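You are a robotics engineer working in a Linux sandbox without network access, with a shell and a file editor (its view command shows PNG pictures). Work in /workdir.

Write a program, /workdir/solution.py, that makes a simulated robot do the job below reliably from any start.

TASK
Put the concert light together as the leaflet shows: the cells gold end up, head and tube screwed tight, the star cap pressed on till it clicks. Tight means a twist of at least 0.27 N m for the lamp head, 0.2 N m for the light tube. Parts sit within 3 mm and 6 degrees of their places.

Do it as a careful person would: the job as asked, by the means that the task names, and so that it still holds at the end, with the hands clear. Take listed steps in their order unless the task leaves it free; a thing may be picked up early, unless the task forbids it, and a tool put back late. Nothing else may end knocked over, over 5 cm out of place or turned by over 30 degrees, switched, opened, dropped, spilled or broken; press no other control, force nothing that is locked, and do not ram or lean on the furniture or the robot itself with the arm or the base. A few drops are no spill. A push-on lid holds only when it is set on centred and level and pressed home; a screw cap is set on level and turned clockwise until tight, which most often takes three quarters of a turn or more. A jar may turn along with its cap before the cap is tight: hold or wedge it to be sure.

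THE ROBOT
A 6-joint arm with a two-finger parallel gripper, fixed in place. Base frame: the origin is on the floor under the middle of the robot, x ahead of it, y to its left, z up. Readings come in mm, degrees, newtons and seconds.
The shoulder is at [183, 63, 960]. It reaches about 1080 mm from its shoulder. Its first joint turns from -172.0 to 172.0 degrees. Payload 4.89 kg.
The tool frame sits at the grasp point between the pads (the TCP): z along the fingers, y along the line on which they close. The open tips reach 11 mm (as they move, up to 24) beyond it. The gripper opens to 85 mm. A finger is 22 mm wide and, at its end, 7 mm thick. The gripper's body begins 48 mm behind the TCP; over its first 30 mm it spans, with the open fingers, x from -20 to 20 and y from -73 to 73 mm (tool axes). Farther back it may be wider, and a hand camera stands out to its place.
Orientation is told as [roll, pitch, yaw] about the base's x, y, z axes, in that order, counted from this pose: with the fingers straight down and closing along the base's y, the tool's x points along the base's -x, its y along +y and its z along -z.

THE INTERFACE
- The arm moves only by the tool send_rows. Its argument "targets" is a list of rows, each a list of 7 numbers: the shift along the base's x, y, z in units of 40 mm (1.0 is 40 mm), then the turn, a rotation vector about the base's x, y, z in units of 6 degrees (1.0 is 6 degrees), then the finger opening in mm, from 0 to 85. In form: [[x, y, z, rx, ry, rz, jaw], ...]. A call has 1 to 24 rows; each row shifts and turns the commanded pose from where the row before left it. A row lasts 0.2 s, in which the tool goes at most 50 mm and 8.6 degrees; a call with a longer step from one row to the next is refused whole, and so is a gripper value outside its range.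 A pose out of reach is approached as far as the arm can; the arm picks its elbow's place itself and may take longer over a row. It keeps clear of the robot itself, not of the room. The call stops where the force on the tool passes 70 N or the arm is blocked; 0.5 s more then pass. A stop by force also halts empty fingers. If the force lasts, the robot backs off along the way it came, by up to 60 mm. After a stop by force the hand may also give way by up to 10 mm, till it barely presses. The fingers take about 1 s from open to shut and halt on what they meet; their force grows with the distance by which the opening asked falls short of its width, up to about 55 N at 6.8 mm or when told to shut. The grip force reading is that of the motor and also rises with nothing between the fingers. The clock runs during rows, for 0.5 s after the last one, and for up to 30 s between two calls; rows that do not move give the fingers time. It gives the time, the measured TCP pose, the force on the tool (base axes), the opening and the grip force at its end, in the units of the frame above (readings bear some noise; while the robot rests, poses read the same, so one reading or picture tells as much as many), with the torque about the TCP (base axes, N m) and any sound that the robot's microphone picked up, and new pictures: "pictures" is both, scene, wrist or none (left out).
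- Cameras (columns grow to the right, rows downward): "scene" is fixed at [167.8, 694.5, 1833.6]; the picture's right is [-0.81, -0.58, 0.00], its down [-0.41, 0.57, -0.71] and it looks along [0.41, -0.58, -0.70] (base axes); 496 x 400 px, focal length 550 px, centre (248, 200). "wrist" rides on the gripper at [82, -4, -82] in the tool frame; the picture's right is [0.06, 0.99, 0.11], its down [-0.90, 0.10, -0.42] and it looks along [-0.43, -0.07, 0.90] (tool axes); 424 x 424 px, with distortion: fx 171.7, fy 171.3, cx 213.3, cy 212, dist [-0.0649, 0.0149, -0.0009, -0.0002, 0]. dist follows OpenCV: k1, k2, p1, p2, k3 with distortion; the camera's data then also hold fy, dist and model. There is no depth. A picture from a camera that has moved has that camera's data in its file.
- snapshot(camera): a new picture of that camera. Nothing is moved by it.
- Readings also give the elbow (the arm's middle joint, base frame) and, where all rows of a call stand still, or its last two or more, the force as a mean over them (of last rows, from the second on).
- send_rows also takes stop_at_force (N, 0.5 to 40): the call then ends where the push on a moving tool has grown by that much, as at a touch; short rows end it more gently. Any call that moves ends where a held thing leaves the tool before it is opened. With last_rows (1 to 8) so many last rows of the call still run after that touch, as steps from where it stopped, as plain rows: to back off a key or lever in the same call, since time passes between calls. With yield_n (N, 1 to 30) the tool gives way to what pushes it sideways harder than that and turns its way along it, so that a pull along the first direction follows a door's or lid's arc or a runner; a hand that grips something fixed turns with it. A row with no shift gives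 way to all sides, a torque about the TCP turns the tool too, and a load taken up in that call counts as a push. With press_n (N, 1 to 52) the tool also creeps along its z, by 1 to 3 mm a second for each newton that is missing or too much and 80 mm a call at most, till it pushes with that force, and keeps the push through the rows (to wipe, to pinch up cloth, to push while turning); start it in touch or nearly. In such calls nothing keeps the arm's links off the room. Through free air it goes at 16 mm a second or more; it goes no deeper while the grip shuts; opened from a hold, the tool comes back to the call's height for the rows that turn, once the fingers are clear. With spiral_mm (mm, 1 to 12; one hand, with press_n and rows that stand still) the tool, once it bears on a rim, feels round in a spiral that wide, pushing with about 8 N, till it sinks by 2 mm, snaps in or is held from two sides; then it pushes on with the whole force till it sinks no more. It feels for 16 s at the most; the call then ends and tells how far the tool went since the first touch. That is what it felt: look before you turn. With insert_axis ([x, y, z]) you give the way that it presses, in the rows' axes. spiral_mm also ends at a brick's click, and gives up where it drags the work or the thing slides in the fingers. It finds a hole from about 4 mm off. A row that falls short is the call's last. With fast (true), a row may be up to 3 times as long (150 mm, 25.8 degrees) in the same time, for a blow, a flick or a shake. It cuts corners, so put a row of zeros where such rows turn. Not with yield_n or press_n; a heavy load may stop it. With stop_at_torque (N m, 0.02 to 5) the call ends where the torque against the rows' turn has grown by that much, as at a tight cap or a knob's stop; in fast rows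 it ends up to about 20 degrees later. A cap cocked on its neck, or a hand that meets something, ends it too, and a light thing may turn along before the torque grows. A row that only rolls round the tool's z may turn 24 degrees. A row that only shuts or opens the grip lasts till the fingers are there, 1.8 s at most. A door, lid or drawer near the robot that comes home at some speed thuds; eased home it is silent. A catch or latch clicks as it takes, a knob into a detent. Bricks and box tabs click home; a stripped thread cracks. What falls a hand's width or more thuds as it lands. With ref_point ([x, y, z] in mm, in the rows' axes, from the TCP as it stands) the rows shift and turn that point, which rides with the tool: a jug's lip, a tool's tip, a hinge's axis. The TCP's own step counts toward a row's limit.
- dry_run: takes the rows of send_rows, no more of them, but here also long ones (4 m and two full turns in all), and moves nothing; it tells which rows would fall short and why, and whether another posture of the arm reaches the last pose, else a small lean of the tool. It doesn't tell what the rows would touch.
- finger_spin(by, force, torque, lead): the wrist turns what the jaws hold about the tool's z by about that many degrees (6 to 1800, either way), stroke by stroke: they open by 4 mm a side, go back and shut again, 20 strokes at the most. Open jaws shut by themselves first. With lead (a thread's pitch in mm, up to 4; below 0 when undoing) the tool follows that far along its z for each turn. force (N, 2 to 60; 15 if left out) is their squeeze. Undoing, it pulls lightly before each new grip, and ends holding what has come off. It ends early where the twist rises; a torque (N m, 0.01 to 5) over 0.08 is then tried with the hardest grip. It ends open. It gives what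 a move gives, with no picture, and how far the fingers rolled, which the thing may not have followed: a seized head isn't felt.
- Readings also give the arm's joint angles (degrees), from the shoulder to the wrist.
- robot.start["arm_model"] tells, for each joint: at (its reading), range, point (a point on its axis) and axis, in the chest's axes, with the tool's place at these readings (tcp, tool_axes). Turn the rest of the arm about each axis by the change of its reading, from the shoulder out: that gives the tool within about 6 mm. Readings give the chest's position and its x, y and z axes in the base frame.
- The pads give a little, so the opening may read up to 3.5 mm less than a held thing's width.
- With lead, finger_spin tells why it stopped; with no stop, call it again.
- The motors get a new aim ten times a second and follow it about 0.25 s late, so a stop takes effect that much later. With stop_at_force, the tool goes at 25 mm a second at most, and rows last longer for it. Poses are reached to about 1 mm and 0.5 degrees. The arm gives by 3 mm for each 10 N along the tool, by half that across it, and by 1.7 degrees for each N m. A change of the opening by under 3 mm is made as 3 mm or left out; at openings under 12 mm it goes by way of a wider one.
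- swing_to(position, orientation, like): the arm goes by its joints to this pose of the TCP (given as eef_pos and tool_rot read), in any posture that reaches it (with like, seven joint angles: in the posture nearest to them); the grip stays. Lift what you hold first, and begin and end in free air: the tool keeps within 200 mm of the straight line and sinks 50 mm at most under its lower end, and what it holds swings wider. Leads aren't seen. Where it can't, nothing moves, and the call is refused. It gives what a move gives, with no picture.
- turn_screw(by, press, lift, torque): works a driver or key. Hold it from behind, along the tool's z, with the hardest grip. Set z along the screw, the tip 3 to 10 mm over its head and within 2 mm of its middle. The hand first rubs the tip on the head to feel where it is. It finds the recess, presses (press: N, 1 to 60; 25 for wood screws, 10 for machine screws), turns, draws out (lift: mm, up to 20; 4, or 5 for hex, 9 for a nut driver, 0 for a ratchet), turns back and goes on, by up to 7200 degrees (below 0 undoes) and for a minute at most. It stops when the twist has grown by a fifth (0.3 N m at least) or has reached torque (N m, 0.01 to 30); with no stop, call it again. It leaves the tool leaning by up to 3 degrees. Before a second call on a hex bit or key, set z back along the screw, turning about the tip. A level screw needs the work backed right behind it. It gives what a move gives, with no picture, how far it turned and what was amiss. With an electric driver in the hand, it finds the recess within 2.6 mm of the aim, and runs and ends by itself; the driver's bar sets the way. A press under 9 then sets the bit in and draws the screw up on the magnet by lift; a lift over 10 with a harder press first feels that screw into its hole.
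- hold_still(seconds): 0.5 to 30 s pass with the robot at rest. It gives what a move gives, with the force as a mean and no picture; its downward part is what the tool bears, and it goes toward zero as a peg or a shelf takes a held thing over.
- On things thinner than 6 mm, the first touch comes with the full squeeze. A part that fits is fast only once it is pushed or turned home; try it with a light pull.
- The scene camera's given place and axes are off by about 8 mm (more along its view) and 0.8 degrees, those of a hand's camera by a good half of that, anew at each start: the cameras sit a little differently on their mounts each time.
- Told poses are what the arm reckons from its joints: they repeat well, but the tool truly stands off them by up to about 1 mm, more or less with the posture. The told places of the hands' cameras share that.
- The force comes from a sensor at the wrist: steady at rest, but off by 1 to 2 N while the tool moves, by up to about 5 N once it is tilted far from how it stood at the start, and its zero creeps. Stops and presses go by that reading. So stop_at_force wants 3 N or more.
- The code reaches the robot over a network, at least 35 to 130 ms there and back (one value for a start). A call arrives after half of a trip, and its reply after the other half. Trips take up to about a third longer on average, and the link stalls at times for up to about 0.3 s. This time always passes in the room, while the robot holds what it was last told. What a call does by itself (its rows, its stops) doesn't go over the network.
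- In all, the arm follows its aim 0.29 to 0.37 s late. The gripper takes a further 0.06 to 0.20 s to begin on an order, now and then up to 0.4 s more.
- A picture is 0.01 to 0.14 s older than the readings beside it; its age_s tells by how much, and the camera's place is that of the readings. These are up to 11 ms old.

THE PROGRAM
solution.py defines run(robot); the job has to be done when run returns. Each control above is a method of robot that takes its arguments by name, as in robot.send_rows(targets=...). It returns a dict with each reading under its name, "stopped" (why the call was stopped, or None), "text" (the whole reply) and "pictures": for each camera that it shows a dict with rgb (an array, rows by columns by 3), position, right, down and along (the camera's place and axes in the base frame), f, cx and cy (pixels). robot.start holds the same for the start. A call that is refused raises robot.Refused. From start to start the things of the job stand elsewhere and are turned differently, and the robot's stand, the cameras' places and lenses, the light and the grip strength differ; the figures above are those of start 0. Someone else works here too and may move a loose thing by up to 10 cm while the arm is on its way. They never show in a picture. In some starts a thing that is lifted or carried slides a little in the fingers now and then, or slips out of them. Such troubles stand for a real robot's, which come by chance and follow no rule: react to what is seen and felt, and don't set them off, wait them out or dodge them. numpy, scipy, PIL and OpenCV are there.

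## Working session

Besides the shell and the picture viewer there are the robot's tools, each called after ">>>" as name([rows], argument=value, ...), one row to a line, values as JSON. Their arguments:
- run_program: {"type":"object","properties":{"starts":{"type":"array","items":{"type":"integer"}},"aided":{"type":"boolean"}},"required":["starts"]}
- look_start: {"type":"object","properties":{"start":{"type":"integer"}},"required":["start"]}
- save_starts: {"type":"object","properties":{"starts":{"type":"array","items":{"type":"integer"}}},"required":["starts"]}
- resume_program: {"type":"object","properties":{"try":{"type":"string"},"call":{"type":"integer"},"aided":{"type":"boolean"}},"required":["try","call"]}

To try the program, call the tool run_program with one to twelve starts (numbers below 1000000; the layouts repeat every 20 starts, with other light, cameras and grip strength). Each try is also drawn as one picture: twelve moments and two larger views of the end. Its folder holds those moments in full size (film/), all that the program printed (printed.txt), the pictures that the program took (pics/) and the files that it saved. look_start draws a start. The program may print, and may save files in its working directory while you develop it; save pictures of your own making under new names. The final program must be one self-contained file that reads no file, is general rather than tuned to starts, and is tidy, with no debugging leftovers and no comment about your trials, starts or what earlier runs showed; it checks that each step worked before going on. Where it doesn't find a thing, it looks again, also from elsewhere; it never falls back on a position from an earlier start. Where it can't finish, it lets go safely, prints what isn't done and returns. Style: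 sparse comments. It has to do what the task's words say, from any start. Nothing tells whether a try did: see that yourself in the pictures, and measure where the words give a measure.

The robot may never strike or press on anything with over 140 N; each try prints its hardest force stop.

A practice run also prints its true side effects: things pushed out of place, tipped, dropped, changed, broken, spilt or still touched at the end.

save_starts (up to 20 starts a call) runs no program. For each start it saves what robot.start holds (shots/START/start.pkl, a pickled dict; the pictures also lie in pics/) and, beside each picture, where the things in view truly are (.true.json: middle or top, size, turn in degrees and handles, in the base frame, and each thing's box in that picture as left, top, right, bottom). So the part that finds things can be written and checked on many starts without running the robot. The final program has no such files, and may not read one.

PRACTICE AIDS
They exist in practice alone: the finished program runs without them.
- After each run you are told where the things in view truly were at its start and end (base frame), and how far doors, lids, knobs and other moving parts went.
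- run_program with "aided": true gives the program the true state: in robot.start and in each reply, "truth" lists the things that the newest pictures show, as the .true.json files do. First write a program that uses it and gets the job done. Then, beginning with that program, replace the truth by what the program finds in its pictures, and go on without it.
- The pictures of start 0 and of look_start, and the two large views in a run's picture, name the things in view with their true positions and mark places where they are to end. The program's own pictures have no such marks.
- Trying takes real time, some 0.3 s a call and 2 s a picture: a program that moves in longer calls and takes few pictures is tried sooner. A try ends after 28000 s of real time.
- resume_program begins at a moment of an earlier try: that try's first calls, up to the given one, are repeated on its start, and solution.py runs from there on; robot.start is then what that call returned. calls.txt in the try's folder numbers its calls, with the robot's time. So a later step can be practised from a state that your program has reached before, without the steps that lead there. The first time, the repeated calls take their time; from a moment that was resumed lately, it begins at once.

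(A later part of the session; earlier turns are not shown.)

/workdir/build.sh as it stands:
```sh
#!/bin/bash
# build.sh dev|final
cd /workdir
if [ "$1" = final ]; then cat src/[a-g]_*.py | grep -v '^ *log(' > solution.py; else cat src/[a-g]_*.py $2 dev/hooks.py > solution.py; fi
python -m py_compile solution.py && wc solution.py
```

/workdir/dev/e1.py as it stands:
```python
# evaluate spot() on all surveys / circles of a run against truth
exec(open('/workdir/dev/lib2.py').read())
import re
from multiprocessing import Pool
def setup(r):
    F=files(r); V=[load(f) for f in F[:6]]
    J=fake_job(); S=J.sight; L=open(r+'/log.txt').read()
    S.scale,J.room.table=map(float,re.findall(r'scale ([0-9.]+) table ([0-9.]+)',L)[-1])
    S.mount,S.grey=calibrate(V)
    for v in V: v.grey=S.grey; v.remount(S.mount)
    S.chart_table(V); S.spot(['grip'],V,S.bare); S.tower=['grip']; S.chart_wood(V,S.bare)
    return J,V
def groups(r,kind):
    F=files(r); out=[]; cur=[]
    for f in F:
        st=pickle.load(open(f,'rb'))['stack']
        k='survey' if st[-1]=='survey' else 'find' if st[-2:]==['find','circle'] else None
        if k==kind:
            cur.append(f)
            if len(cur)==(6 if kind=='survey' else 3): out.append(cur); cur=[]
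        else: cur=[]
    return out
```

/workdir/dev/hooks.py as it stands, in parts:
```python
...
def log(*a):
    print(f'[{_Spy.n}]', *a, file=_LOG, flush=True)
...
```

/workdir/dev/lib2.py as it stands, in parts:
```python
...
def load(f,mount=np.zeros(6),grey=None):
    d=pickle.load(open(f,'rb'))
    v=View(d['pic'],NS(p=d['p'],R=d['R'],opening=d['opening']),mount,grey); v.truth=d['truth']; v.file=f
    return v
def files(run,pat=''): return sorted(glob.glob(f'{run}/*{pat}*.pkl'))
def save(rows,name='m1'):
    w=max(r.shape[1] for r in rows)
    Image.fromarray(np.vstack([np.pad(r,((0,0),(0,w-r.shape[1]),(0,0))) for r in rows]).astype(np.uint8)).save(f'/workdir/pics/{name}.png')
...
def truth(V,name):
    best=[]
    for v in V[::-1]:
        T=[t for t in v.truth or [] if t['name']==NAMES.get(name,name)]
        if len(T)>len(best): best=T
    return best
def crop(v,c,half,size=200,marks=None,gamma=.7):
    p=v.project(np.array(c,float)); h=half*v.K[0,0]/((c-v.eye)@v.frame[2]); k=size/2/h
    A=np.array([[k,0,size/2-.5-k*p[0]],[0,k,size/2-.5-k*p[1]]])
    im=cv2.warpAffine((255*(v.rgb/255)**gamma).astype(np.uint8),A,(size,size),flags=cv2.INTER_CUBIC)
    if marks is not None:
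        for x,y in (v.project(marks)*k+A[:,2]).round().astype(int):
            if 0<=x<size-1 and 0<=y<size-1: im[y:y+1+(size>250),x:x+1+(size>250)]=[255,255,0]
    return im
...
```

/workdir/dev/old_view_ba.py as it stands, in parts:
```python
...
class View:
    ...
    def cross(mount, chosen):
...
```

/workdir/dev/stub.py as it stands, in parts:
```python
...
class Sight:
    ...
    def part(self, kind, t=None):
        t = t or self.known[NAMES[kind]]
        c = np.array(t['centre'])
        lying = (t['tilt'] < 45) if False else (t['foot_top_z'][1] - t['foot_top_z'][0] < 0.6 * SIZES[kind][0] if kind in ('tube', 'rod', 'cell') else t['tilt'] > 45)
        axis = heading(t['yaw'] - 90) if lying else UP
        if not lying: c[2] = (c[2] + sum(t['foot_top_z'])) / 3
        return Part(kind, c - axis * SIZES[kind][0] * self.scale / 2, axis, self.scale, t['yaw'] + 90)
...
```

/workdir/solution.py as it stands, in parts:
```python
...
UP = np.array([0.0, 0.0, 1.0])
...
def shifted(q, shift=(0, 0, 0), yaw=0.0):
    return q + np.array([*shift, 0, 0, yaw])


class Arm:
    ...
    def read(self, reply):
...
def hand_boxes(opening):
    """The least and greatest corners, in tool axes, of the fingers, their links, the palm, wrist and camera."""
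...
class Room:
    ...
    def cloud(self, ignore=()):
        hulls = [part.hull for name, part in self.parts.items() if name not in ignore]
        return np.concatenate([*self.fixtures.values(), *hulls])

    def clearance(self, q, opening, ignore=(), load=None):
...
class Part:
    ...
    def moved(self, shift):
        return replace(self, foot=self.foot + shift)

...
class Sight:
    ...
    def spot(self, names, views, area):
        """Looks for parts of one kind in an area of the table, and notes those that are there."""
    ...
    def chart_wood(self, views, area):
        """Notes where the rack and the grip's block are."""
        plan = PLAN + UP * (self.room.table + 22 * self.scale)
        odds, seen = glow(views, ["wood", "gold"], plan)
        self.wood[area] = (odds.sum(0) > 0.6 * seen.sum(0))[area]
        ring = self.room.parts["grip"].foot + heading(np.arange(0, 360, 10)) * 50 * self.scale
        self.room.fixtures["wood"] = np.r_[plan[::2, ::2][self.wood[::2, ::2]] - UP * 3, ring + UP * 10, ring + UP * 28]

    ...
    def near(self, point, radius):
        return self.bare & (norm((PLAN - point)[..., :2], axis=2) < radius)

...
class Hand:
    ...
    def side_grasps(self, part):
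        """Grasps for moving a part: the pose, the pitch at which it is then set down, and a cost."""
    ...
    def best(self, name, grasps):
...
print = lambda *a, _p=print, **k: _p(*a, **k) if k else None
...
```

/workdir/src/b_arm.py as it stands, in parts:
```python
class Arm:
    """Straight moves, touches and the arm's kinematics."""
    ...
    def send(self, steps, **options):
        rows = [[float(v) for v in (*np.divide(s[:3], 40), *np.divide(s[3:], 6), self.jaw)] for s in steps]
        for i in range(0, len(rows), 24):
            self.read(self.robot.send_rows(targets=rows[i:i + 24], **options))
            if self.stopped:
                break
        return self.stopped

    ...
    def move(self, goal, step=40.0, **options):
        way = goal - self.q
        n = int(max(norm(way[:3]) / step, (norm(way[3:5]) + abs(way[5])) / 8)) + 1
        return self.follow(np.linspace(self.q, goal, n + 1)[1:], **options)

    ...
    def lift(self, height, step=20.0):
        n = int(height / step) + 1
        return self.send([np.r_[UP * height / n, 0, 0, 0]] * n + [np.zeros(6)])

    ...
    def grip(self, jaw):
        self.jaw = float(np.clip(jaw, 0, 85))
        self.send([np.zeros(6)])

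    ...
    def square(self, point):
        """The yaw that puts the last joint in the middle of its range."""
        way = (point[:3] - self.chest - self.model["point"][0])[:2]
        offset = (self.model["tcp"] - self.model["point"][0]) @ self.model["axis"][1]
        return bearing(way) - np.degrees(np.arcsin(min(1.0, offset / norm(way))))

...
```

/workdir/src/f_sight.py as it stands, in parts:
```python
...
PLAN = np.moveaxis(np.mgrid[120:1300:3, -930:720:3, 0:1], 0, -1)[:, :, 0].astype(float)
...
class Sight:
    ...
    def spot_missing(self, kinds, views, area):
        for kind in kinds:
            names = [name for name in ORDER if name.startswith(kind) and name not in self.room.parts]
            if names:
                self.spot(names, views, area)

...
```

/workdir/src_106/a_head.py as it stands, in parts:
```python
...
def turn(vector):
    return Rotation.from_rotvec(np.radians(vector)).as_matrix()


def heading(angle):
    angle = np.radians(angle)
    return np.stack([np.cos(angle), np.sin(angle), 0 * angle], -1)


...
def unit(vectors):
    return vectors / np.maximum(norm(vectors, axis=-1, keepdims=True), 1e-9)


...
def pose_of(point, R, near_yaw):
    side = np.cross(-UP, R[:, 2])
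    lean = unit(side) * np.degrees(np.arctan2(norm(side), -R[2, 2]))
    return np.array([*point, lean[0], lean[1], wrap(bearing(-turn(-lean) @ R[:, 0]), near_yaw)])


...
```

>>> run_program(starts=[260,261,262,263,264,265,266,267,268,269], aided=true)

```text
start 260: the program ran to its end; ended at 1990 s after 1310 calls; force stops 0; side effects: none; picture: runs/108_start260/film.png
truly, at the start (base frame, mm): slim cell middle [778.0, 282.0, 763.0], turned 41.0 degrees; slim cell middle [772.0, 243.0, 763.0], turned 15.0 degrees; slim cell middle [766.0, 203.0, 763.0], turned 86.0 degrees; glitter rod middle [760.0, 161.0, 788.0], turned -38.0 degrees; lamp head middle [698.0, -162.0, 758.0], turned -120.0 degrees; light tube middle [848.0, -53.0, 753.0], turned 163.0 degrees; star cap middle [976.0, -250.0, 745.0], turned 147.0 degrees; light grip middle [707.0, -39.0, 786.0], turned -78.0 degrees; cell holder middle [769.0, 223.0, 747.0], turned -99.0 degrees
truly, at the end (base frame, mm): slim cell middle [715.0, -38.0, 821.0], turned 117.0 degrees; slim cell middle [702.0, -33.0, 821.0], turned -62.0 degrees; slim cell middle [708.0, -40.0, 850.0], turned -8.0 degrees; glitter rod middle [760.0, 161.0, 788.0], turned -38.0 degrees; lamp head middle [698.0, -162.0, 758.0], turned -120.0 degrees; light tube middle [602.0, 120.0, 791.0], turned 88.0 degrees; star cap middle [976.0, -250.0, 745.0], turned 147.0 degrees; cell holder middle [769.0, 223.0, 747.0], turned -99.0 degrees; light grip middle [707.0, -39.0, 786.0], turned -78.0 degrees; leaflet middle [1013.0, 34.0, 862.0], turned -77.0 degrees
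RESULT False

start 261: the program ran to its end; ended at 421 s after 262 calls; force stops 0; side effects: none; picture: runs/108_start261/film.png
truly, at the start (base frame, mm): slim cell middle [597.0, -21.0, 763.0], turned -106.0 degrees; slim cell middle [587.0, -60.0, 763.0], turned 20.0 degrees; slim cell middle [577.0, -98.0, 763.0], turned -147.0 degrees; glitter rod middle [566.0, -138.0, 788.0], turned 76.0 degrees; lamp head middle [623.0, -408.0, 759.0], turned 118.0 degrees; light tube middle [524.0, -487.0, 753.0], turned 123.0 degrees; star cap middle [397.0, -414.0, 746.0], turned -70.0 degrees; cell holder middle [582.0, -79.0, 748.0], turned -105.0 degrees
truly, at the end (base frame, mm): slim cell middle [597.0, -21.0, 763.0], turned -106.0 degrees; slim cell middle [587.0, -60.0, 763.0], turned 20.0 degrees; slim cell middle [583.0, -188.0, 742.0], turned -40.0 degrees; glitter rod middle [566.0, -138.0, 788.0], turned 73.0 degrees; lamp head middle [623.0, -408.0, 759.0], turned 118.0 degrees; light tube middle [510.0, -510.0, 791.0], turned 8.0 degrees; star cap middle [397.0, -414.0, 746.0], turned -70.0 degrees; light grip middle [540.0, -240.0, 786.0], turned -99.0 degrees; cell holder middle [582.0, -79.0, 748.0], turned -105.0 degrees; leaflet middle [819.0, -303.0, 861.0], turned -94.0 degrees
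RESULT False

start 262: the program ran to its end; ended at 1183 s after 822 calls; force stops 0; side effects: none; picture: runs/108_start262/film.png
truly, at the start (base frame, mm): slim cell middle [579.0, 42.0, 762.0], turned 1.0 degrees; slim cell middle [578.0, 3.0, 762.0], turned 156.0 degrees; slim cell middle [577.0, -35.0, 762.0], turned 39.0 degrees; glitter rod middle [577.0, -75.0, 786.0], turned -129.0 degrees; lamp head middle [649.0, -525.0, 758.0], turned -30.0 degrees; light tube middle [495.0, -355.0, 752.0], turned -91.0 degrees; star cap middle [350.0, -586.0, 745.0], turned 5.0 degrees; light grip middle [559.0, -268.0, 784.0], turned -96.0 degrees; leaflet middle [772.0, -205.0, 863.0], turned -97.0 degrees; cell holder middle [578.0, -16.0, 747.0], turned -91.0 degrees
truly, at the end (base frame, mm): glitter rod middle [577.0, -75.0, 786.0], turned -129.0 degrees; lamp head middle [558.0, -268.0, 836.0], turned 55.0 degrees; light tube middle [451.0, -423.0, 788.0], turned 30.0 degrees; star cap middle [350.0, -586.0, 745.0], turned 5.0 degrees; light grip middle [558.0, -268.0, 784.0], turned -43.0 degrees; leaflet middle [772.0, -205.0, 863.0], turned -97.0 degrees; cell holder middle [578.0, -16.0, 747.0], turned -91.0 degrees
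RESULT True

start 263: the program ran to its end; ended at 765 s after 489 calls; force stops 0; side effects: wr cell2 was dropped, not set down; picture: runs/108_start263/film.png
truly, at the start (base frame, mm): slim cell middle [753.0, -74.0, 759.0], turned -80.0 degrees; slim cell middle [733.0, -112.0, 759.0], turned -154.0 degrees; slim cell middle [713.0, -150.0, 759.0], turned -42.0 degrees; glitter rod middle [692.0, -190.0, 786.0], turned 101.0 degrees; lamp head middle [626.0, -430.0, 755.0], turned 163.0 degrees; light tube middle [781.0, -363.0, 749.0], turned 81.0 degrees; star cap middle [602.0, -538.0, 741.0], turned -85.0 degrees; cell holder middle [723.0, -131.0, 743.0], turned -118.0 degrees
truly, at the end (base frame, mm): slim cell middle [659.0, -283.0, 822.0], turned 99.0 degrees; slim cell middle [654.0, -295.0, 822.0], turned 166.0 degrees; slim cell middle [702.0, -230.0, 737.0], turned 67.0 degrees; glitter rod middle [696.0, -184.0, 787.0], turned 108.0 degrees; lamp head middle [626.0, -430.0, 755.0], turned 163.0 degrees; light tube middle [661.0, 90.0, 789.0], turned 85.0 degrees; star cap middle [602.0, -538.0, 741.0], turned -85.0 degrees; light grip middle [660.0, -290.0, 784.0], turned -112.0 degrees; cell holder middle [723.0, -131.0, 743.0], turned -118.0 degrees; leaflet middle [977.0, -380.0, 860.0], turned -95.0 degrees
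RESULT False

start 264: the program ran to its end; ended at 1643 s after 1170 calls; force stops 0; side effects: wr head on the floor; picture: runs/108_start264/film.png
truly, at the start (base frame, mm): slim cell middle [601.0, 156.0, 768.0], turned -63.0 degrees; slim cell middle [593.0, 116.0, 768.0], turned 158.0 degrees; slim cell middle [584.0, 76.0, 768.0], turned -148.0 degrees; glitter rod middle [575.0, 33.0, 794.0], turned -150.0 degrees; lamp head middle [499.0, -201.0, 764.0], turned -130.0 degrees; light tube middle [372.0, -464.0, 758.0], turned 155.0 degrees; star cap middle [420.0, -197.0, 750.0], turned -168.0 degrees; cell holder middle [588.0, 96.0, 752.0], turned -102.0 degrees; light grip middle [578.0, -163.0, 791.0], turned -100.0 degrees; leaflet middle [887.0, -157.0, 879.0], turned -109.0 degrees
truly, at the end (base frame, mm): slim cell middle [586.0, -164.0, 828.0], turned 94.0 degrees; slim cell middle [576.0, -155.0, 828.0], turned 76.0 degrees; slim cell middle [574.0, -168.0, 828.0], turned 51.0 degrees; glitter rod middle [575.0, 33.0, 794.0], turned -150.0 degrees; lamp head middle [407.0, -48.0, 24.0], turned 21.0 degrees; light tube middle [412.0, -508.0, 797.0], turned 45.0 degrees; star cap middle [420.0, -197.0, 750.0], turned -168.0 degrees
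RESULT False

start 265: the program ran to its end; ended at 2040 s after 1321 calls; force stops 0; side effects: wr cell0 on the floor; picture: runs/108_start265/film.png
truly, at the start (base frame, mm): slim cell middle [592.0, 61.0, 761.0], turned 116.0 degrees; slim cell middle [611.0, 25.0, 761.0], turned -117.0 degrees; slim cell middle [630.0, -11.0, 761.0], turned -1.0 degrees; glitter rod middle [651.0, -48.0, 787.0], turned 10.0 degrees; lamp head middle [842.0, -44.0, 757.0], turned 9.0 degrees; light tube middle [695.0, -272.0, 751.0], turned 116.0 degrees; star cap middle [878.0, -304.0, 744.0], turned 40.0 degrees; light grip middle [733.0, -137.0, 784.0], turned -85.0 degrees; cell holder middle [621.0, 7.0, 746.0], turned -62.0 degrees
truly, at the end (base frame, mm): slim cell middle [729.0, -131.0, 820.0], turned -133.0 degrees; slim cell middle [741.0, -137.0, 820.0], turned -6.0 degrees; glitter rod middle [651.0, -48.0, 787.0], turned 10.0 degrees; lamp head middle [842.0, -44.0, 757.0], turned 9.0 degrees; light tube middle [630.0, -299.0, 789.0], turned 41.0 degrees; star cap middle [878.0, -304.0, 744.0], turned 40.0 degrees; cell holder middle [621.0, 7.0, 746.0], turned -62.0 degrees; light grip middle [733.0, -138.0, 784.0], turned -85.0 degrees
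RESULT False

start 266: the program ran to its end; ended at 1203 s after 768 calls; force stops 0; side effects: none; picture: runs/108_start266/film.png
truly, at the start (base frame, mm): slim cell middle [566.0, -13.0, 761.0], turned -122.0 degrees; slim cell middle [544.0, -45.0, 761.0], turned 80.0 degrees; slim cell middle [523.0, -78.0, 761.0], turned 67.0 degrees; glitter rod middle [500.0, -113.0, 786.0], turned 98.0 degrees; lamp head middle [820.0, -413.0, 757.0], turned 82.0 degrees; light tube middle [583.0, -546.0, 752.0], turned -43.0 degrees; star cap middle [526.0, -254.0, 744.0], turned -48.0 degrees; light grip middle [632.0, -192.0, 784.0], turned -93.0 degrees; cell holder middle [533.0, -62.0, 746.0], turned -124.0 degrees; leaflet middle [937.0, -129.0, 858.0], turned -107.0 degrees
truly, at the end (base frame, mm): glitter rod middle [500.0, -113.0, 786.0], turned 98.0 degrees; lamp head middle [632.0, -192.0, 838.0], turned -110.0 degrees; light tube middle [511.0, -481.0, 789.0], turned 32.0 degrees; star cap middle [526.0, -254.0, 744.0], turned -48.0 degrees; light grip middle [632.0, -192.0, 784.0], turned -53.0 degrees; cell holder middle [533.0, -62.0, 746.0], turned -124.0 degrees; leaflet middle [937.0, -129.0, 858.0], turned -107.0 degrees
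RESULT True

start 267: the program ran to its end; ended at 2068 s after 1350 calls; force stops 0; side effects: wr cell1 on the floor; picture: runs/108_start267/film.png
truly, at the start (base frame, mm): slim cell middle [384.0, -135.0, 772.0], turned -57.0 degrees; slim cell middle [386.0, -175.0, 772.0], turned -143.0 degrees; slim cell middle [388.0, -214.0, 772.0], turned -84.0 degrees; glitter rod middle [390.0, -256.0, 797.0], turned 81.0 degrees; lamp head middle [409.0, -594.0, 768.0], turned 16.0 degrees; light tube middle [539.0, -328.0, 763.0], turned 179.0 degrees; star cap middle [288.0, -584.0, 755.0], turned -83.0 degrees; leaflet middle [670.0, -450.0, 888.0], turned -105.0 degrees; light grip middle [450.0, -352.0, 795.0], turned -104.0 degrees; cell holder middle [387.0, -195.0, 757.0], turned -87.0 degrees
truly, at the end (base frame, mm): slim cell middle [449.0, -345.0, 830.0], turned -63.0 degrees; slim cell middle [458.0, -354.0, 830.0], turned -15.0 degrees; glitter rod middle [390.0, -256.0, 797.0], turned 81.0 degrees; lamp head middle [409.0, -594.0, 768.0], turned 16.0 degrees; light tube middle [541.0, -90.0, 800.0], turned 53.0 degrees; star cap middle [288.0, -584.0, 755.0], turned -83.0 degrees; cell holder middle [387.0, -195.0, 757.0], turned -87.0 degrees; light grip middle [451.0, -352.0, 795.0], turned -105.0 degrees; leaflet middle [670.0, -450.0, 888.0], turned -105.0 degrees
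RESULT False

start 268: the program ran to its end; ended at 516 s after 326 calls; force stops 0; side effects: none; picture: runs/108_start268/film.png
truly, at the start (base frame, mm): slim cell middle [515.0, 36.0, 765.0], turned -77.0 degrees; slim cell middle [546.0, 12.0, 765.0], turned 159.0 degrees; slim cell middle [576.0, -13.0, 765.0], turned -50.0 degrees; glitter rod middle [608.0, -39.0, 790.0], turned -71.0 degrees; lamp head middle [720.0, -170.0, 761.0], turned -162.0 degrees; light tube middle [690.0, -388.0, 755.0], turned -82.0 degrees; star cap middle [521.0, -202.0, 748.0], turned -28.0 degrees; cell holder middle [561.0, -1.0, 750.0], turned -39.0 degrees
truly, at the end (base frame, mm): slim cell middle [515.0, 36.0, 765.0], turned -77.0 degrees; slim cell middle [546.0, 12.0, 765.0], turned 159.0 degrees; slim cell middle [602.0, -121.0, 745.0], turned 11.0 degrees; glitter rod middle [608.0, -39.0, 790.0], turned -71.0 degrees; lamp head middle [720.0, -170.0, 761.0], turned -162.0 degrees; light tube middle [570.0, -390.0, 793.0], turned 41.0 degrees; star cap middle [521.0, -202.0, 748.0], turned -28.0 degrees; light grip middle [613.0, -212.0, 788.0], turned -86.0 degrees; cell holder middle [561.0, -1.0, 750.0], turned -39.0 degrees; leaflet middle [911.0, -146.0, 865.0], turned -105.0 degrees
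RESULT False

start 269: the program ran to its end; ended at 421 s after 259 calls; force stops 0; side effects: wr cell1 was dropped, not set down; picture: runs/108_start269/film.png
truly, at the start (base frame, mm): slim cell middle [523.0, 275.0, 763.0], turned -119.0 degrees; slim cell middle [530.0, 237.0, 763.0], turned 85.0 degrees; slim cell middle [538.0, 199.0, 763.0], turned -157.0 degrees; glitter rod middle [546.0, 159.0, 787.0], turned -107.0 degrees; lamp head middle [590.0, -209.0, 759.0], turned 108.0 degrees; light tube middle [540.0, -100.0, 754.0], turned 180.0 degrees; star cap middle [666.0, -322.0, 746.0], turned 165.0 degrees
truly, at the end (base frame, mm): slim cell middle [523.0, 275.0, 763.0], turned -119.0 degrees; slim cell middle [660.0, -18.0, 743.0], turned -178.0 degrees; slim cell middle [538.0, 199.0, 763.0], turned -157.0 degrees; glitter rod middle [546.0, 159.0, 787.0], turned -107.0 degrees; lamp head middle [590.0, -209.0, 759.0], turned 108.0 degrees; light tube middle [541.0, -119.0, 790.0], turned 82.0 degrees; star cap middle [666.0, -322.0, 746.0], turned 165.0 degrees; light grip middle [617.0, -15.0, 785.0], turned -86.0 degrees; leaflet middle [767.0, 140.0, 870.0], turned -85.0 degrees; cell holder middle [534.0, 218.0, 748.0], turned -79.0 degrees
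RESULT False
```

```bash
cd /workdir && cp final_106.py solution.py; for r in runs/108_*; do echo == $r; grep -E "SLIP|SETBACK|rearr" $r/log.txt | grep -v "SETBACK forced" | sed 's/rearrange \([a-z]* *[0-9]*\) .*/rearrange \1/; s/SLIP \([a-z]* *[0-9]*\) .*/SLIP \1/' | cut -c1-70 | awk '{k=$0; sub(/^\[[0-9]+\] /,"",k); if (k!=p) printf "%s; ", $0; p=k}' | cut -c1-600; echo; done
cat > dev/e14.py <<'E'
exec(open('/workdir/dev/e1.py').read())
rows=[]
def scene(run):
    r='runs/'+run
    J,V=setup(r); S,H,room,arm=J.sight,J.hand,J.room,J.arm
    W=[load(f,S.mount,S.grey) for f in groups(r,'find')[-1]]
    g=truth(W,'grip')[0]['centre']; G=room.parts['grip']; room.parts['grip']=G.moved((g-G.middle)*[1,1,0])
    for kind in ('cell','rod','head','tube','cap'):
        for k,t in enumerate([t for t in truth(W,kind) if t['tilt']<30 or kind=='tube']):
            p=Part(kind,np.array(t['centre'],float),UP,S.scale); room.parts[f'{kind} {k+7}']=p.moved(-UP*p.length/2)
    S.chart_wood(W,S.near(W[0].p,130))
    S.spot(['cell 1'],W,S.near(W[0].p,40))
    return J,W
if __name__=='__main__':
  for run in ('108_start261','108_start263','108_start268','108_start269'):
    J,W=scene(run); S,H,room,arm=J.sight,J.hand,J.room,J.arm
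    name='cell 1'; part=room.parts.get(name)
    if not part: print(run,'none'); continue
    print(run,part.middle,part.axis)
    B=H.best(name,H.side_grasps(part)); print('  side',len(B),B[:1])
    G=sorted([(min(room.clearance(shifted(q,UP*z),20,[name]) for z in (0,30,60)),pitch,round(cost,1),q.round()) for q,pitch,cost in H.side_grasps(part)],key=lambda g:-g[0])
    print('  ',G[:2])
    c=room.cloud([name]); c=c[norm((c-part.middle)[:,:2],axis=1)<130]
    rows.append(crop(W[1],part.middle,110,400,c))
  save([np.hstack(rows[:2]),np.hstack(rows[2:])])
E
OMP_NUM_THREADS=1 python dev/e14.py
```

```text
== runs/108_start260
[47] rearrange tube; [106] SLIP cell 1; [135] rearrange cell 1; [304] SLIP cell 3; [432] SETBACK the cell 3 was not found; 

== runs/108_start261
[49] rearrange tube; [111] SLIP cell 1; [140] SETBACK there is no room to grasp the cell 1; 

== runs/108_start262
[49] rearrange tube; [107] SLIP cell 1; [141] rearrange cell 1; [318] SETBACK the arm was stopped on its way (stopped in row 8: the he; [347] rearrange cell 3; [485] SLIP head; [515] rearrange head; 

== runs/108_start263
[45] rearrange tube; [132] SLIP cell 1; [194] rearrange cell 1; [337] SLIP cell 3; [367] SETBACK there is no room to grasp the cell 3; 

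== runs/108_start264
[45] rearrange tube; [113] SLIP cell 1; [175] rearrange cell 1; [316] SLIP cell 3; [378] rearrange cell 3; [469] SLIP head; [562] SETBACK the head was not found; 

== runs/108_start265
[49] rearrange tube; [111] SLIP cell 1; [146] rearrange cell 1; [314] SLIP cell 3; [443] SETBACK the cell 3 was not found; 

== runs/108_start266
[48] rearrange tube; [53] SETBACK the tube has moved; [100] rearrange tube; [157] SLIP cell 1; [218] rearrange cell 1; [229] SETBACK the arm was stopped on its way (stopped in row 4: the he; [254] rearrange cell 1; [398] SLIP cell 3; [418] rearrange cell 3; [510] SLIP head; [540] rearrange head; 

== runs/108_start267
[44] rearrange tube; [103] SLIP cell 1; [164] rearrange cell 1; [339] SLIP cell 3; [468] SETBACK the cell 3 was not found; 

== runs/108_start268
[49] rearrange tube; [54] SETBACK the tube has moved; [116] rearrange tube; [175] SETBACK the arm was stopped on its way (stopped in row 8: the he; [204] SETBACK there is no room to grasp the cell 1; 

== runs/108_start269
[49] rearrange tube; [107] SLIP cell 1; [137] SETBACK there is no room to grasp the cell 1; 

108_start261 [ 583.48 -188.32  742.7 ] [-0.64 -0.77  0.  ]
  side 0 []
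   [(np.float64(0.0), np.int64(-45), 0.0, array([ 568., -208.,  763.,   35.,  -29., -130.])), (np.float64(0.0), np.int64(-45), 2.0, array([ 567., -208.,  763.,   35.,  -29., -130.]))]
108_start263 [ 700.83 -229.85  736.73] [ 0.92 -0.4   0.  ]
  side 0 []
   [(np.float64(1.1937113535997739), np.int64(-55), 3.0, array([ 723., -239.,  758.,   14.,   32.,  -23.])), (np.float64(1.1937113535997703), np.int64(-45), 2.0, array([ 726., -241.,  757.,   18.,   41.,  -23.]))]
108_start268 [ 601.19 -121.58  745.26] [-0.2   0.98  0.  ]
  side 0 []
   [(np.float64(0.0), np.int64(-45), 0.0, array([596., -97., 766., -44.,  -9., 101.])), (np.float64(0.0), np.int64(-45), 2.0, array([596., -96., 766., -44.,  -9., 101.]))]
108_start269 [660.42 -18.55 742.98] [-0.03  1.    0.  ]
  side 0 []
   [(np.float64(0.0), np.int64(-45), 0.0, array([660.,   6., 763., -45.,  -1.,  92.])), (np.float64(0.0), np.int64(-45), 2.0, array([660.,   7., 763., -45.,  -1.,  92.]))]
```

View /workdir/pics/m1.png

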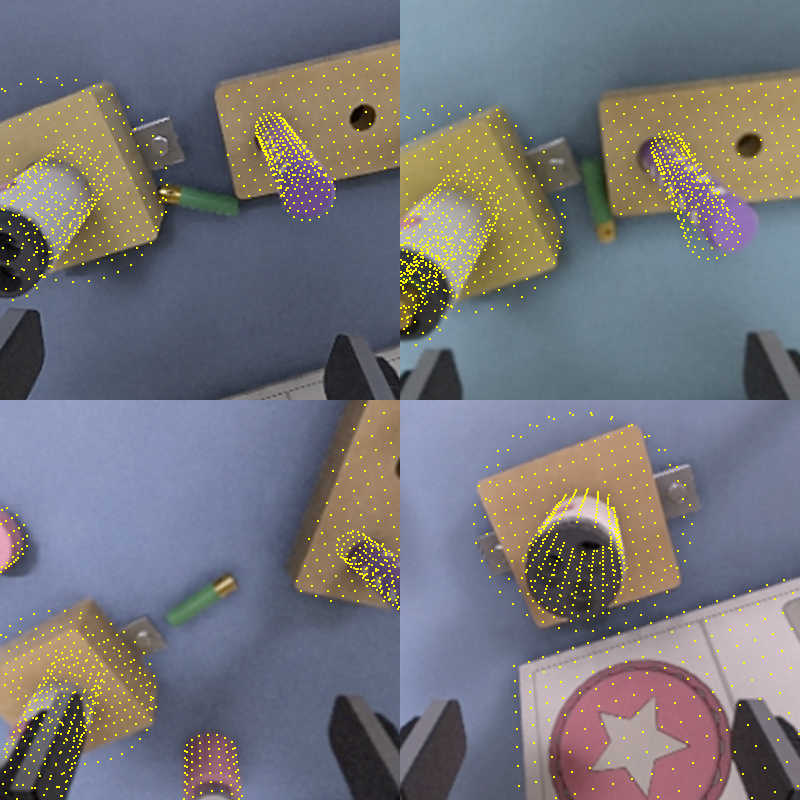

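```bash
cd /workdir && cat > dev/x_hand.py <<'E'


def run(robot):
    arm = Arm(robot)
    cam = robot.start['pictures']['scene']
    eye, along = np.array(cam['position']), np.array(cam['along'])
    centre = eye + 800 * along
    z = unit(np.array(cam['down']))
    out = []
    for k, a in enumerate((0, 90, 45)):
        y = turn(z * a) @ unit(along - z * (along @ z))
        R = np.c_[np.cross(y, z), y, z]
        p = centre + 90 * z
        q = pose_of(p, R, arm.square(p))
        if k == 0:
            arm.lift(150)
        arm.move(q)
        arm.send([np.zeros(6)] * 2)
        out.append(dict(pic=robot.snapshot(camera='scene')['pictures']['scene'], p=arm.p, R=arm.R, opening=arm.opening))
        if a == 90:
            arm.grip(25)
            out.append(dict(pic=robot.snapshot(camera='scene')['pictures']['scene'], p=arm.p, R=arm.R, opening=arm.opening))
    _pk.dump(out, open('hand.pk', 'wb'))
E
./build.sh dev dev/x_hand.py
```

```text
 1352  8327 68090 solution.py
```

>>> run_program(starts=[0], aided=true)

```text
start 0: the program ran to its end; ended at 24 s after 14 calls; force stops 0; side effects: none; picture: runs/109_start0/film.png
truly, at the start (base frame, mm): slim cell middle [778.0, 282.0, 763.0], turned 41.0 degrees; slim cell middle [772.0, 243.0, 763.0], turned 15.0 degrees; slim cell middle [766.0, 203.0, 763.0], turned 86.0 degrees; glitter rod middle [760.0, 161.0, 788.0], turned -38.0 degrees; lamp head middle [698.0, -162.0, 758.0], turned -120.0 degrees; light tube middle [848.0, -53.0, 753.0], turned 163.0 degrees; star cap middle [976.0, -250.0, 745.0], turned 147.0 degrees
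truly, at the end (base frame, mm): slim cell middle [778.0, 282.0, 763.0], turned 41.0 degrees; slim cell middle [772.0, 243.0, 763.0], turned 15.0 degrees; slim cell middle [766.0, 203.0, 763.0], turned 86.0 degrees; glitter rod middle [760.0, 161.0, 788.0], turned -38.0 degrees; light tube middle [848.0, -53.0, 753.0], turned 163.0 degrees; star cap middle [976.0, -250.0, 745.0], turned 147.0 degrees
```

```bash
cd /workdir && cp final_106.py solution.py && cat > dev/hand1.py <<'E'
exec(open('/workdir/dev/lib2.py').read())
D=pickle.load(open('runs/109_start0/hand.pk','rb'))
tiles=[]
for d,ax in ((D[0],0),(D[2],1)):
    c=d['pic']; F=np.array([c['right'],c['down'],c['along']]); k=2.4
    u,v=np.meshgrid(np.arange(-125,125,1/k),np.arange(-210,35,1/k))
    L=np.zeros(u.shape+(3,)); L[...,ax]=u; L[...,2]=v
    P=(L@d['R'].T+d['p']-c['position'])@F.T
    px=(P[...,:2]/P[...,2:]*c['f']+[c['cx'],c['cy']]).astype(np.float32)
    im=cv2.remap((255*(np.array(c['rgb'])/255)**.55).astype(np.uint8),px,None,cv2.INTER_CUBIC)
    for lo,hi in zip(*hand_boxes(d['opening'])):
        cv2.rectangle(im,(int((lo[ax]+125)*k),int((lo[2]+210)*k)),(int((hi[ax]+125)*k),int((hi[2]+210)*k)),(255,255,0),1)
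    tiles.append(im); print(d['p'],d['opening'],unit(d['p']-90*d['R'][:,2]-c['position'])@d['R'])
save([np.hstack(tiles)])
E
python dev/hand1.py
```

```text
[ 461.7  285.1 1205.9] 85.1 [-0.  1. -0.]
[ 461.8  285.4 1205.5] 24.9 [ 1. -0. -0.]
```

View /workdir/pics/m1.png

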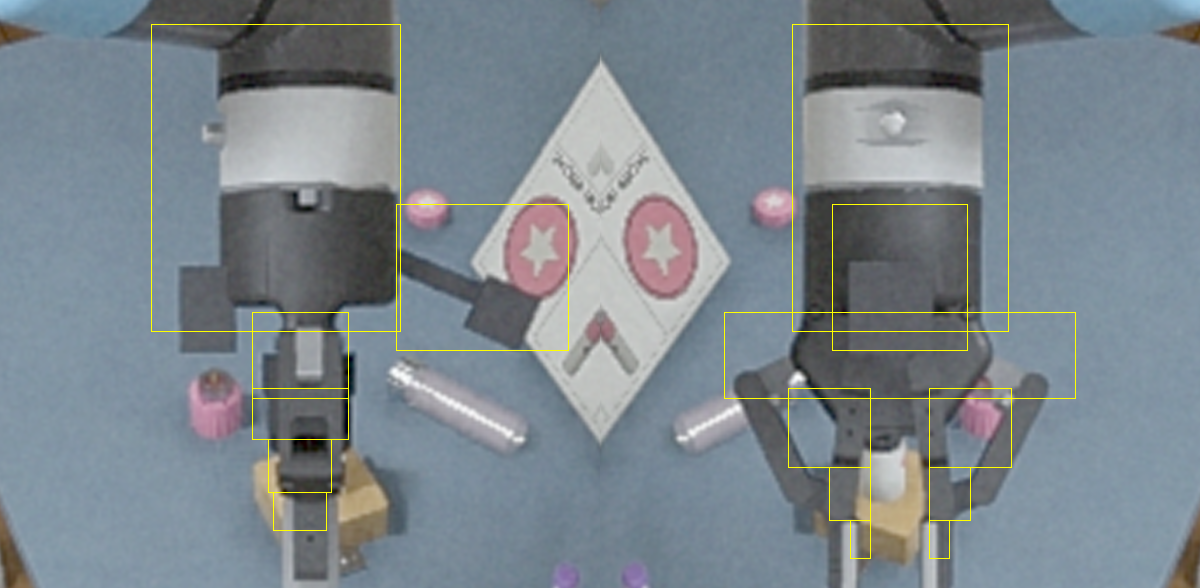

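```bash
cd /workdir && sed -i 's/L\[...,ax\]=u; L\[...,2\]=v/L[...,ax]=u+(4,-2.8)[ax]; L[...,2]=v+22/' dev/hand1.py && sed -i 's/^    tiles.append(im)/    for t in range(-200,30,20): cv2.putText(im,str(t),(0,int((t+210)*k)+4),0,.4,(255,255,255))\n    for t in range(-100,120,20): cv2.putText(im,"|"+str(t),(int((t+125)*k)-2,12),0,.4,(0,255,0))\n    tiles.append(im)/' dev/hand1.py && python dev/hand1.py
```

```text
[ 461.7  285.1 1205.9] 85.1 [-0.  1. -0.]
[ 461.8  285.4 1205.5] 24.9 [ 1. -0. -0.]
```

View /workdir/pics/m1.png

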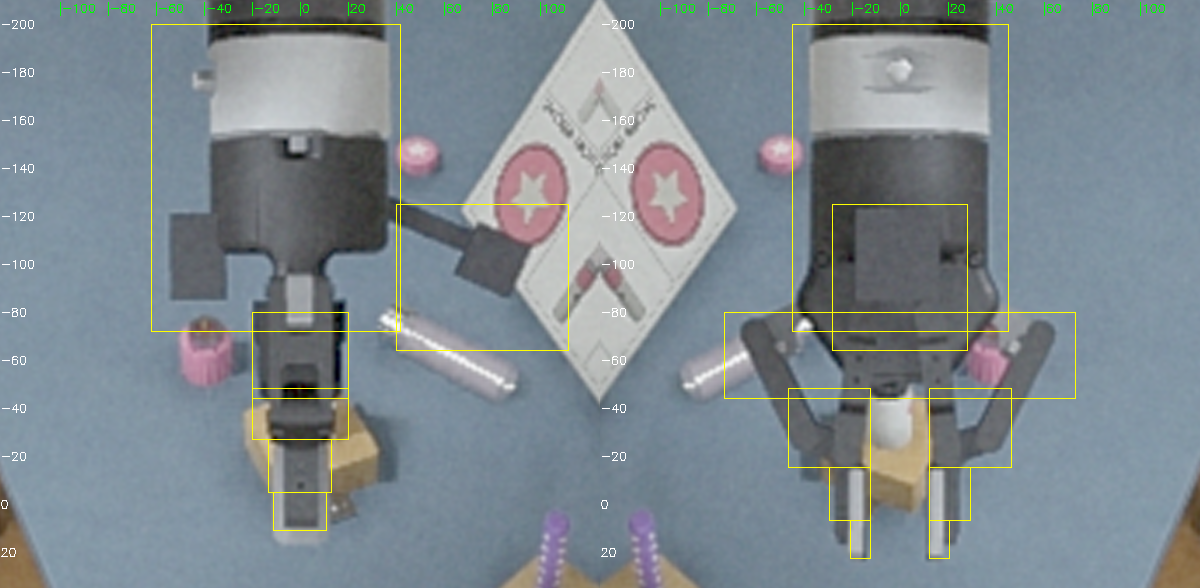

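```bash
cd /workdir && OMP_NUM_THREADS=1 python - <<'E'
exec(open('dev/e1.py').read())
E_=[]
for r in sorted(glob.glob('runs/10[1-8]_*')+glob.glob('runs/09[5-9]_*')):
    if not os.path.exists(r+'/log.txt'): continue
    m=re.findall(r'bearings \[([^\]]*)\]',open(r+'/log.txt').read()); F=files(r)
    if not m or not F: continue
    v=load(F[0],np.array(m[0].split(),float))
    E_.append(np.r_[(v.eye-v.p)@v.R,(v.told-v.p)@v.R])
E_=np.array(E_); print(len(E_)); print(E_.min(0),E_.max(0),E_.mean(0),E_.std(0),sep='\n')
E
cat dev/e10.py; ls -d runs/10[1-8]_* | tr '\n' ' '
```

```text
106
[ 68.34  -8.03 -92.7   73.71  -6.73 -82.5 ]
[ 92.18  11.98 -69.29  85.2    4.97 -75.2 ]
[ 80.33  -0.2  -81.66  79.83  -0.73 -78.68]
[4.95 4.03 4.92 2.7  3.29 2.28]
exec(open('dev/e1.py').read())
runs={}
for r in sorted(glob.glob('runs/09[5-9]*')+glob.glob('runs/101*')):
    runs[int(r.split('start')[1])%20]=r
def one(k):
    r=runs[k]; J,V=setup(r); S,H,room,arm=J.sight,J.hand,J.room,J.arm
    S.spot_missing(("head","tube","cap","rod","cell"),V,S.bare)
    out=[k]
    for n in ORDER:
        p=room.parts.get(n)
        if p is None: out.append(f'{n}:?'); continue
        if p.lying:
            o=H.best(n,H.side_grasps(p)); q,j,pitch=o[0]
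            pl=H.free_place(n,p.moved(-q[:3]).carried(axes(q).T,0),pitch)
            out.append(f'{n}:{len(o)} gap {room.clearance(q,j,[n]):.0f} pitch {pitch} -> {None if pl is None else pl[:2].round()}')
        else: out.append(f'{n}:{len(H.best(n,H.top_grasps(replace(p,foot=p.foot if p.upright else p.top,axis=UP))))}')
    g=room.parts['grip']; room.fixtures.pop('wood')
    for z in (26,130):
        out.append(round(min(room.clearance(pose(g.top+UP*z,arm.square(g.top)+a),54,list(room.parts)) for a in range(-150,151,10))))
    return out
with Pool(2) as p:
    for x in p.imap(one,sorted(runs)): print(*x,flush=True)
runs/101_start212 runs/101_start213 runs/101_start214 runs/101_start215 runs/101_start216 runs/101_start217 runs/101_start218 runs/101_start219 runs/101_start232 runs/101_start234 runs/101_start236 runs/101_start238 runs/102_start213 runs/103_start10 runs/103_start109 runs/103_start13 runs/103_start16 runs/103_start19 runs/103_start2 runs/103_start5 runs/103_start7 runs/104_start240 runs/104_start243 runs/104_start244 runs/104_start247 runs/104_start248 runs/104_start249 runs/104_start250 runs/104_start252 runs/104_start253 runs/104_start254 runs/104_start257 runs/104_start259 runs/105_start241 runs/105_start242 runs/105_start244 runs/105_start245 runs/105_start246 runs/105_start251 runs/105_start255 runs/105_start256 runs/105_start257 runs/105_start258 runs/106_start312 runs/106_start313 runs/106_start314 runs/106_start315 runs/106_start316 runs/106_start317 runs/106_start318 runs/106_start319 runs/106_start320 runs/106_start321 runs/106_start322 runs/106_start323 runs/107_start324 runs/107_start325 runs/107_start326 runs/107_start327 runs/107_start328 runs/107_start329 runs/107_start330 runs/107_start331 runs/107_start332 runs/107_start333 runs/107_start334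 runs/107_start335 runs/108_start260 runs/108_start261 runs/108_start262 runs/108_start263 runs/108_start264 runs/108_start265 runs/108_start266 runs/108_start267 runs/108_start268 runs/108_start269 
```

```bash
cd /workdir && cat > dev/e15.py <<'E'
# share of fallen cells that can be grasped
exec(open('/workdir/dev/e1.py').read())
runs={}
for r in sorted(glob.glob('runs/09[5-9]*')+glob.glob('runs/10[1458]*')):
    runs[int(r.split('start')[1])%20]=r
def rect(P):
    (x,y),(w,h),a=cv2.minAreaRect(np.float32(P[:,:2])); return np.array([x,y,0]),np.array([heading(a),heading(a+90)]),np.array([w,h])/2
def dist(R,P): return norm(np.maximum(abs((P*[1,1,0]-R[0])@R[1].T)-R[2],0),axis=1).min()
def one(k):
    r=runs[k]; J,V=setup(r); S,H,room,arm=J.sight,J.hand,J.room,J.arm
    S.spot_missing(("head","cap","rod","cell"),V,S.bare)
    s=S.scale; G=room.parts['grip'].foot; tg=truth(V,'grip')[0]; th=truth(V,'cell holder')[0]
    block=(G*[1,1,0],np.array([heading(tg['yaw']*1.),heading(tg['yaw']+90.)]),np.array([35,35])*s)
    rack=(np.array(th['centre'])*[1,1,0.],np.array([heading(th['yaw']*1.),heading(th['yaw']+90.)]),np.array([80,21])*s)
    rng=np.random.default_rng(k); out=[]; room.parts.pop('cell 1',None)
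    while len(out)<24:
        side=len(out)>=16
        c=rack[0]+(G*[1,1,0]-rack[0])*rng.uniform(0,1.1)+rng.normal(0,35,3)*[1,1,0]; ax=heading(rng.uniform(0,360))
        if side:
            R=(block,rack)[len(out)%2]; i=rng.integers(2) if R is block else 1
            ax=R[1][1-i]*rng.choice([-1,1]); c=R[0]+R[1][i]*rng.choice([-1,1])*(R[2][i]+5.1*s+rng.uniform(0,4))+ax*rng.uniform(-1,1)*R[2][1-i]
        p=Part('cell',c+UP*(room.table+5.05*s)-ax*21.5*s,ax,s); L=np.linspace(p.foot,p.top,9)
        if min(dist(block,L),dist(rack,L))<5*s or any(norm((L-o.middle)[:,:2],axis=1).min()<o.radius+5 for n,o in room.parts.items() if n!='cell 1'): continue
        room.parts['cell 1']=p
        out.append(any(H.best('cell 1',[g]) for g in H.side_grasps(p)))
    return out
if __name__=='__main__':
    with Pool(2) as p: R=np.array(p.map(one,sorted(runs)))
    print('free',R[:,:16].mean().round(3),'against a side',R[:,16:].mean().round(3),'block',R[:,16::2].mean(),'rack',R[:,17::2].mean())
E
OMP_NUM_THREADS=1 python - <<'E'
exec(open('dev/e1.py').read())
for r in ('runs/108_start261','runs/108_start263','runs/108_start269'):
    J,V=setup(r); S=J.sight; G=J.room.parts['grip'].foot
    print(S.scale, truth(V,'cell holder')[0]['size'], truth(V,'grip')[0]['yaw'], cv2.minAreaRect(np.float32(PLAN[S.wood&S.near(G,60)][:,:2]))[1:])
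E
time OMP_NUM_THREADS=1 python dev/e15.py
```

```text
0.991 [169.0, 55.0, 22.0] -99.0 ((80.88430786132812, 81.37749481201172), 80.53767395019531)
1.076 [183.0, 59.0, 24.0] -112.0 ((93.13367462158203, 86.58522033691406), 75.96376037597656)
0.966 [164.0, 53.0, 21.0] -86.0 ((78.0, 75.0), 90.0)
free 0.653 against a side 0.0 block 0.0 rack 0.0
real	1m54.088s
user	3m22.928s
sys	0m2.368s
```

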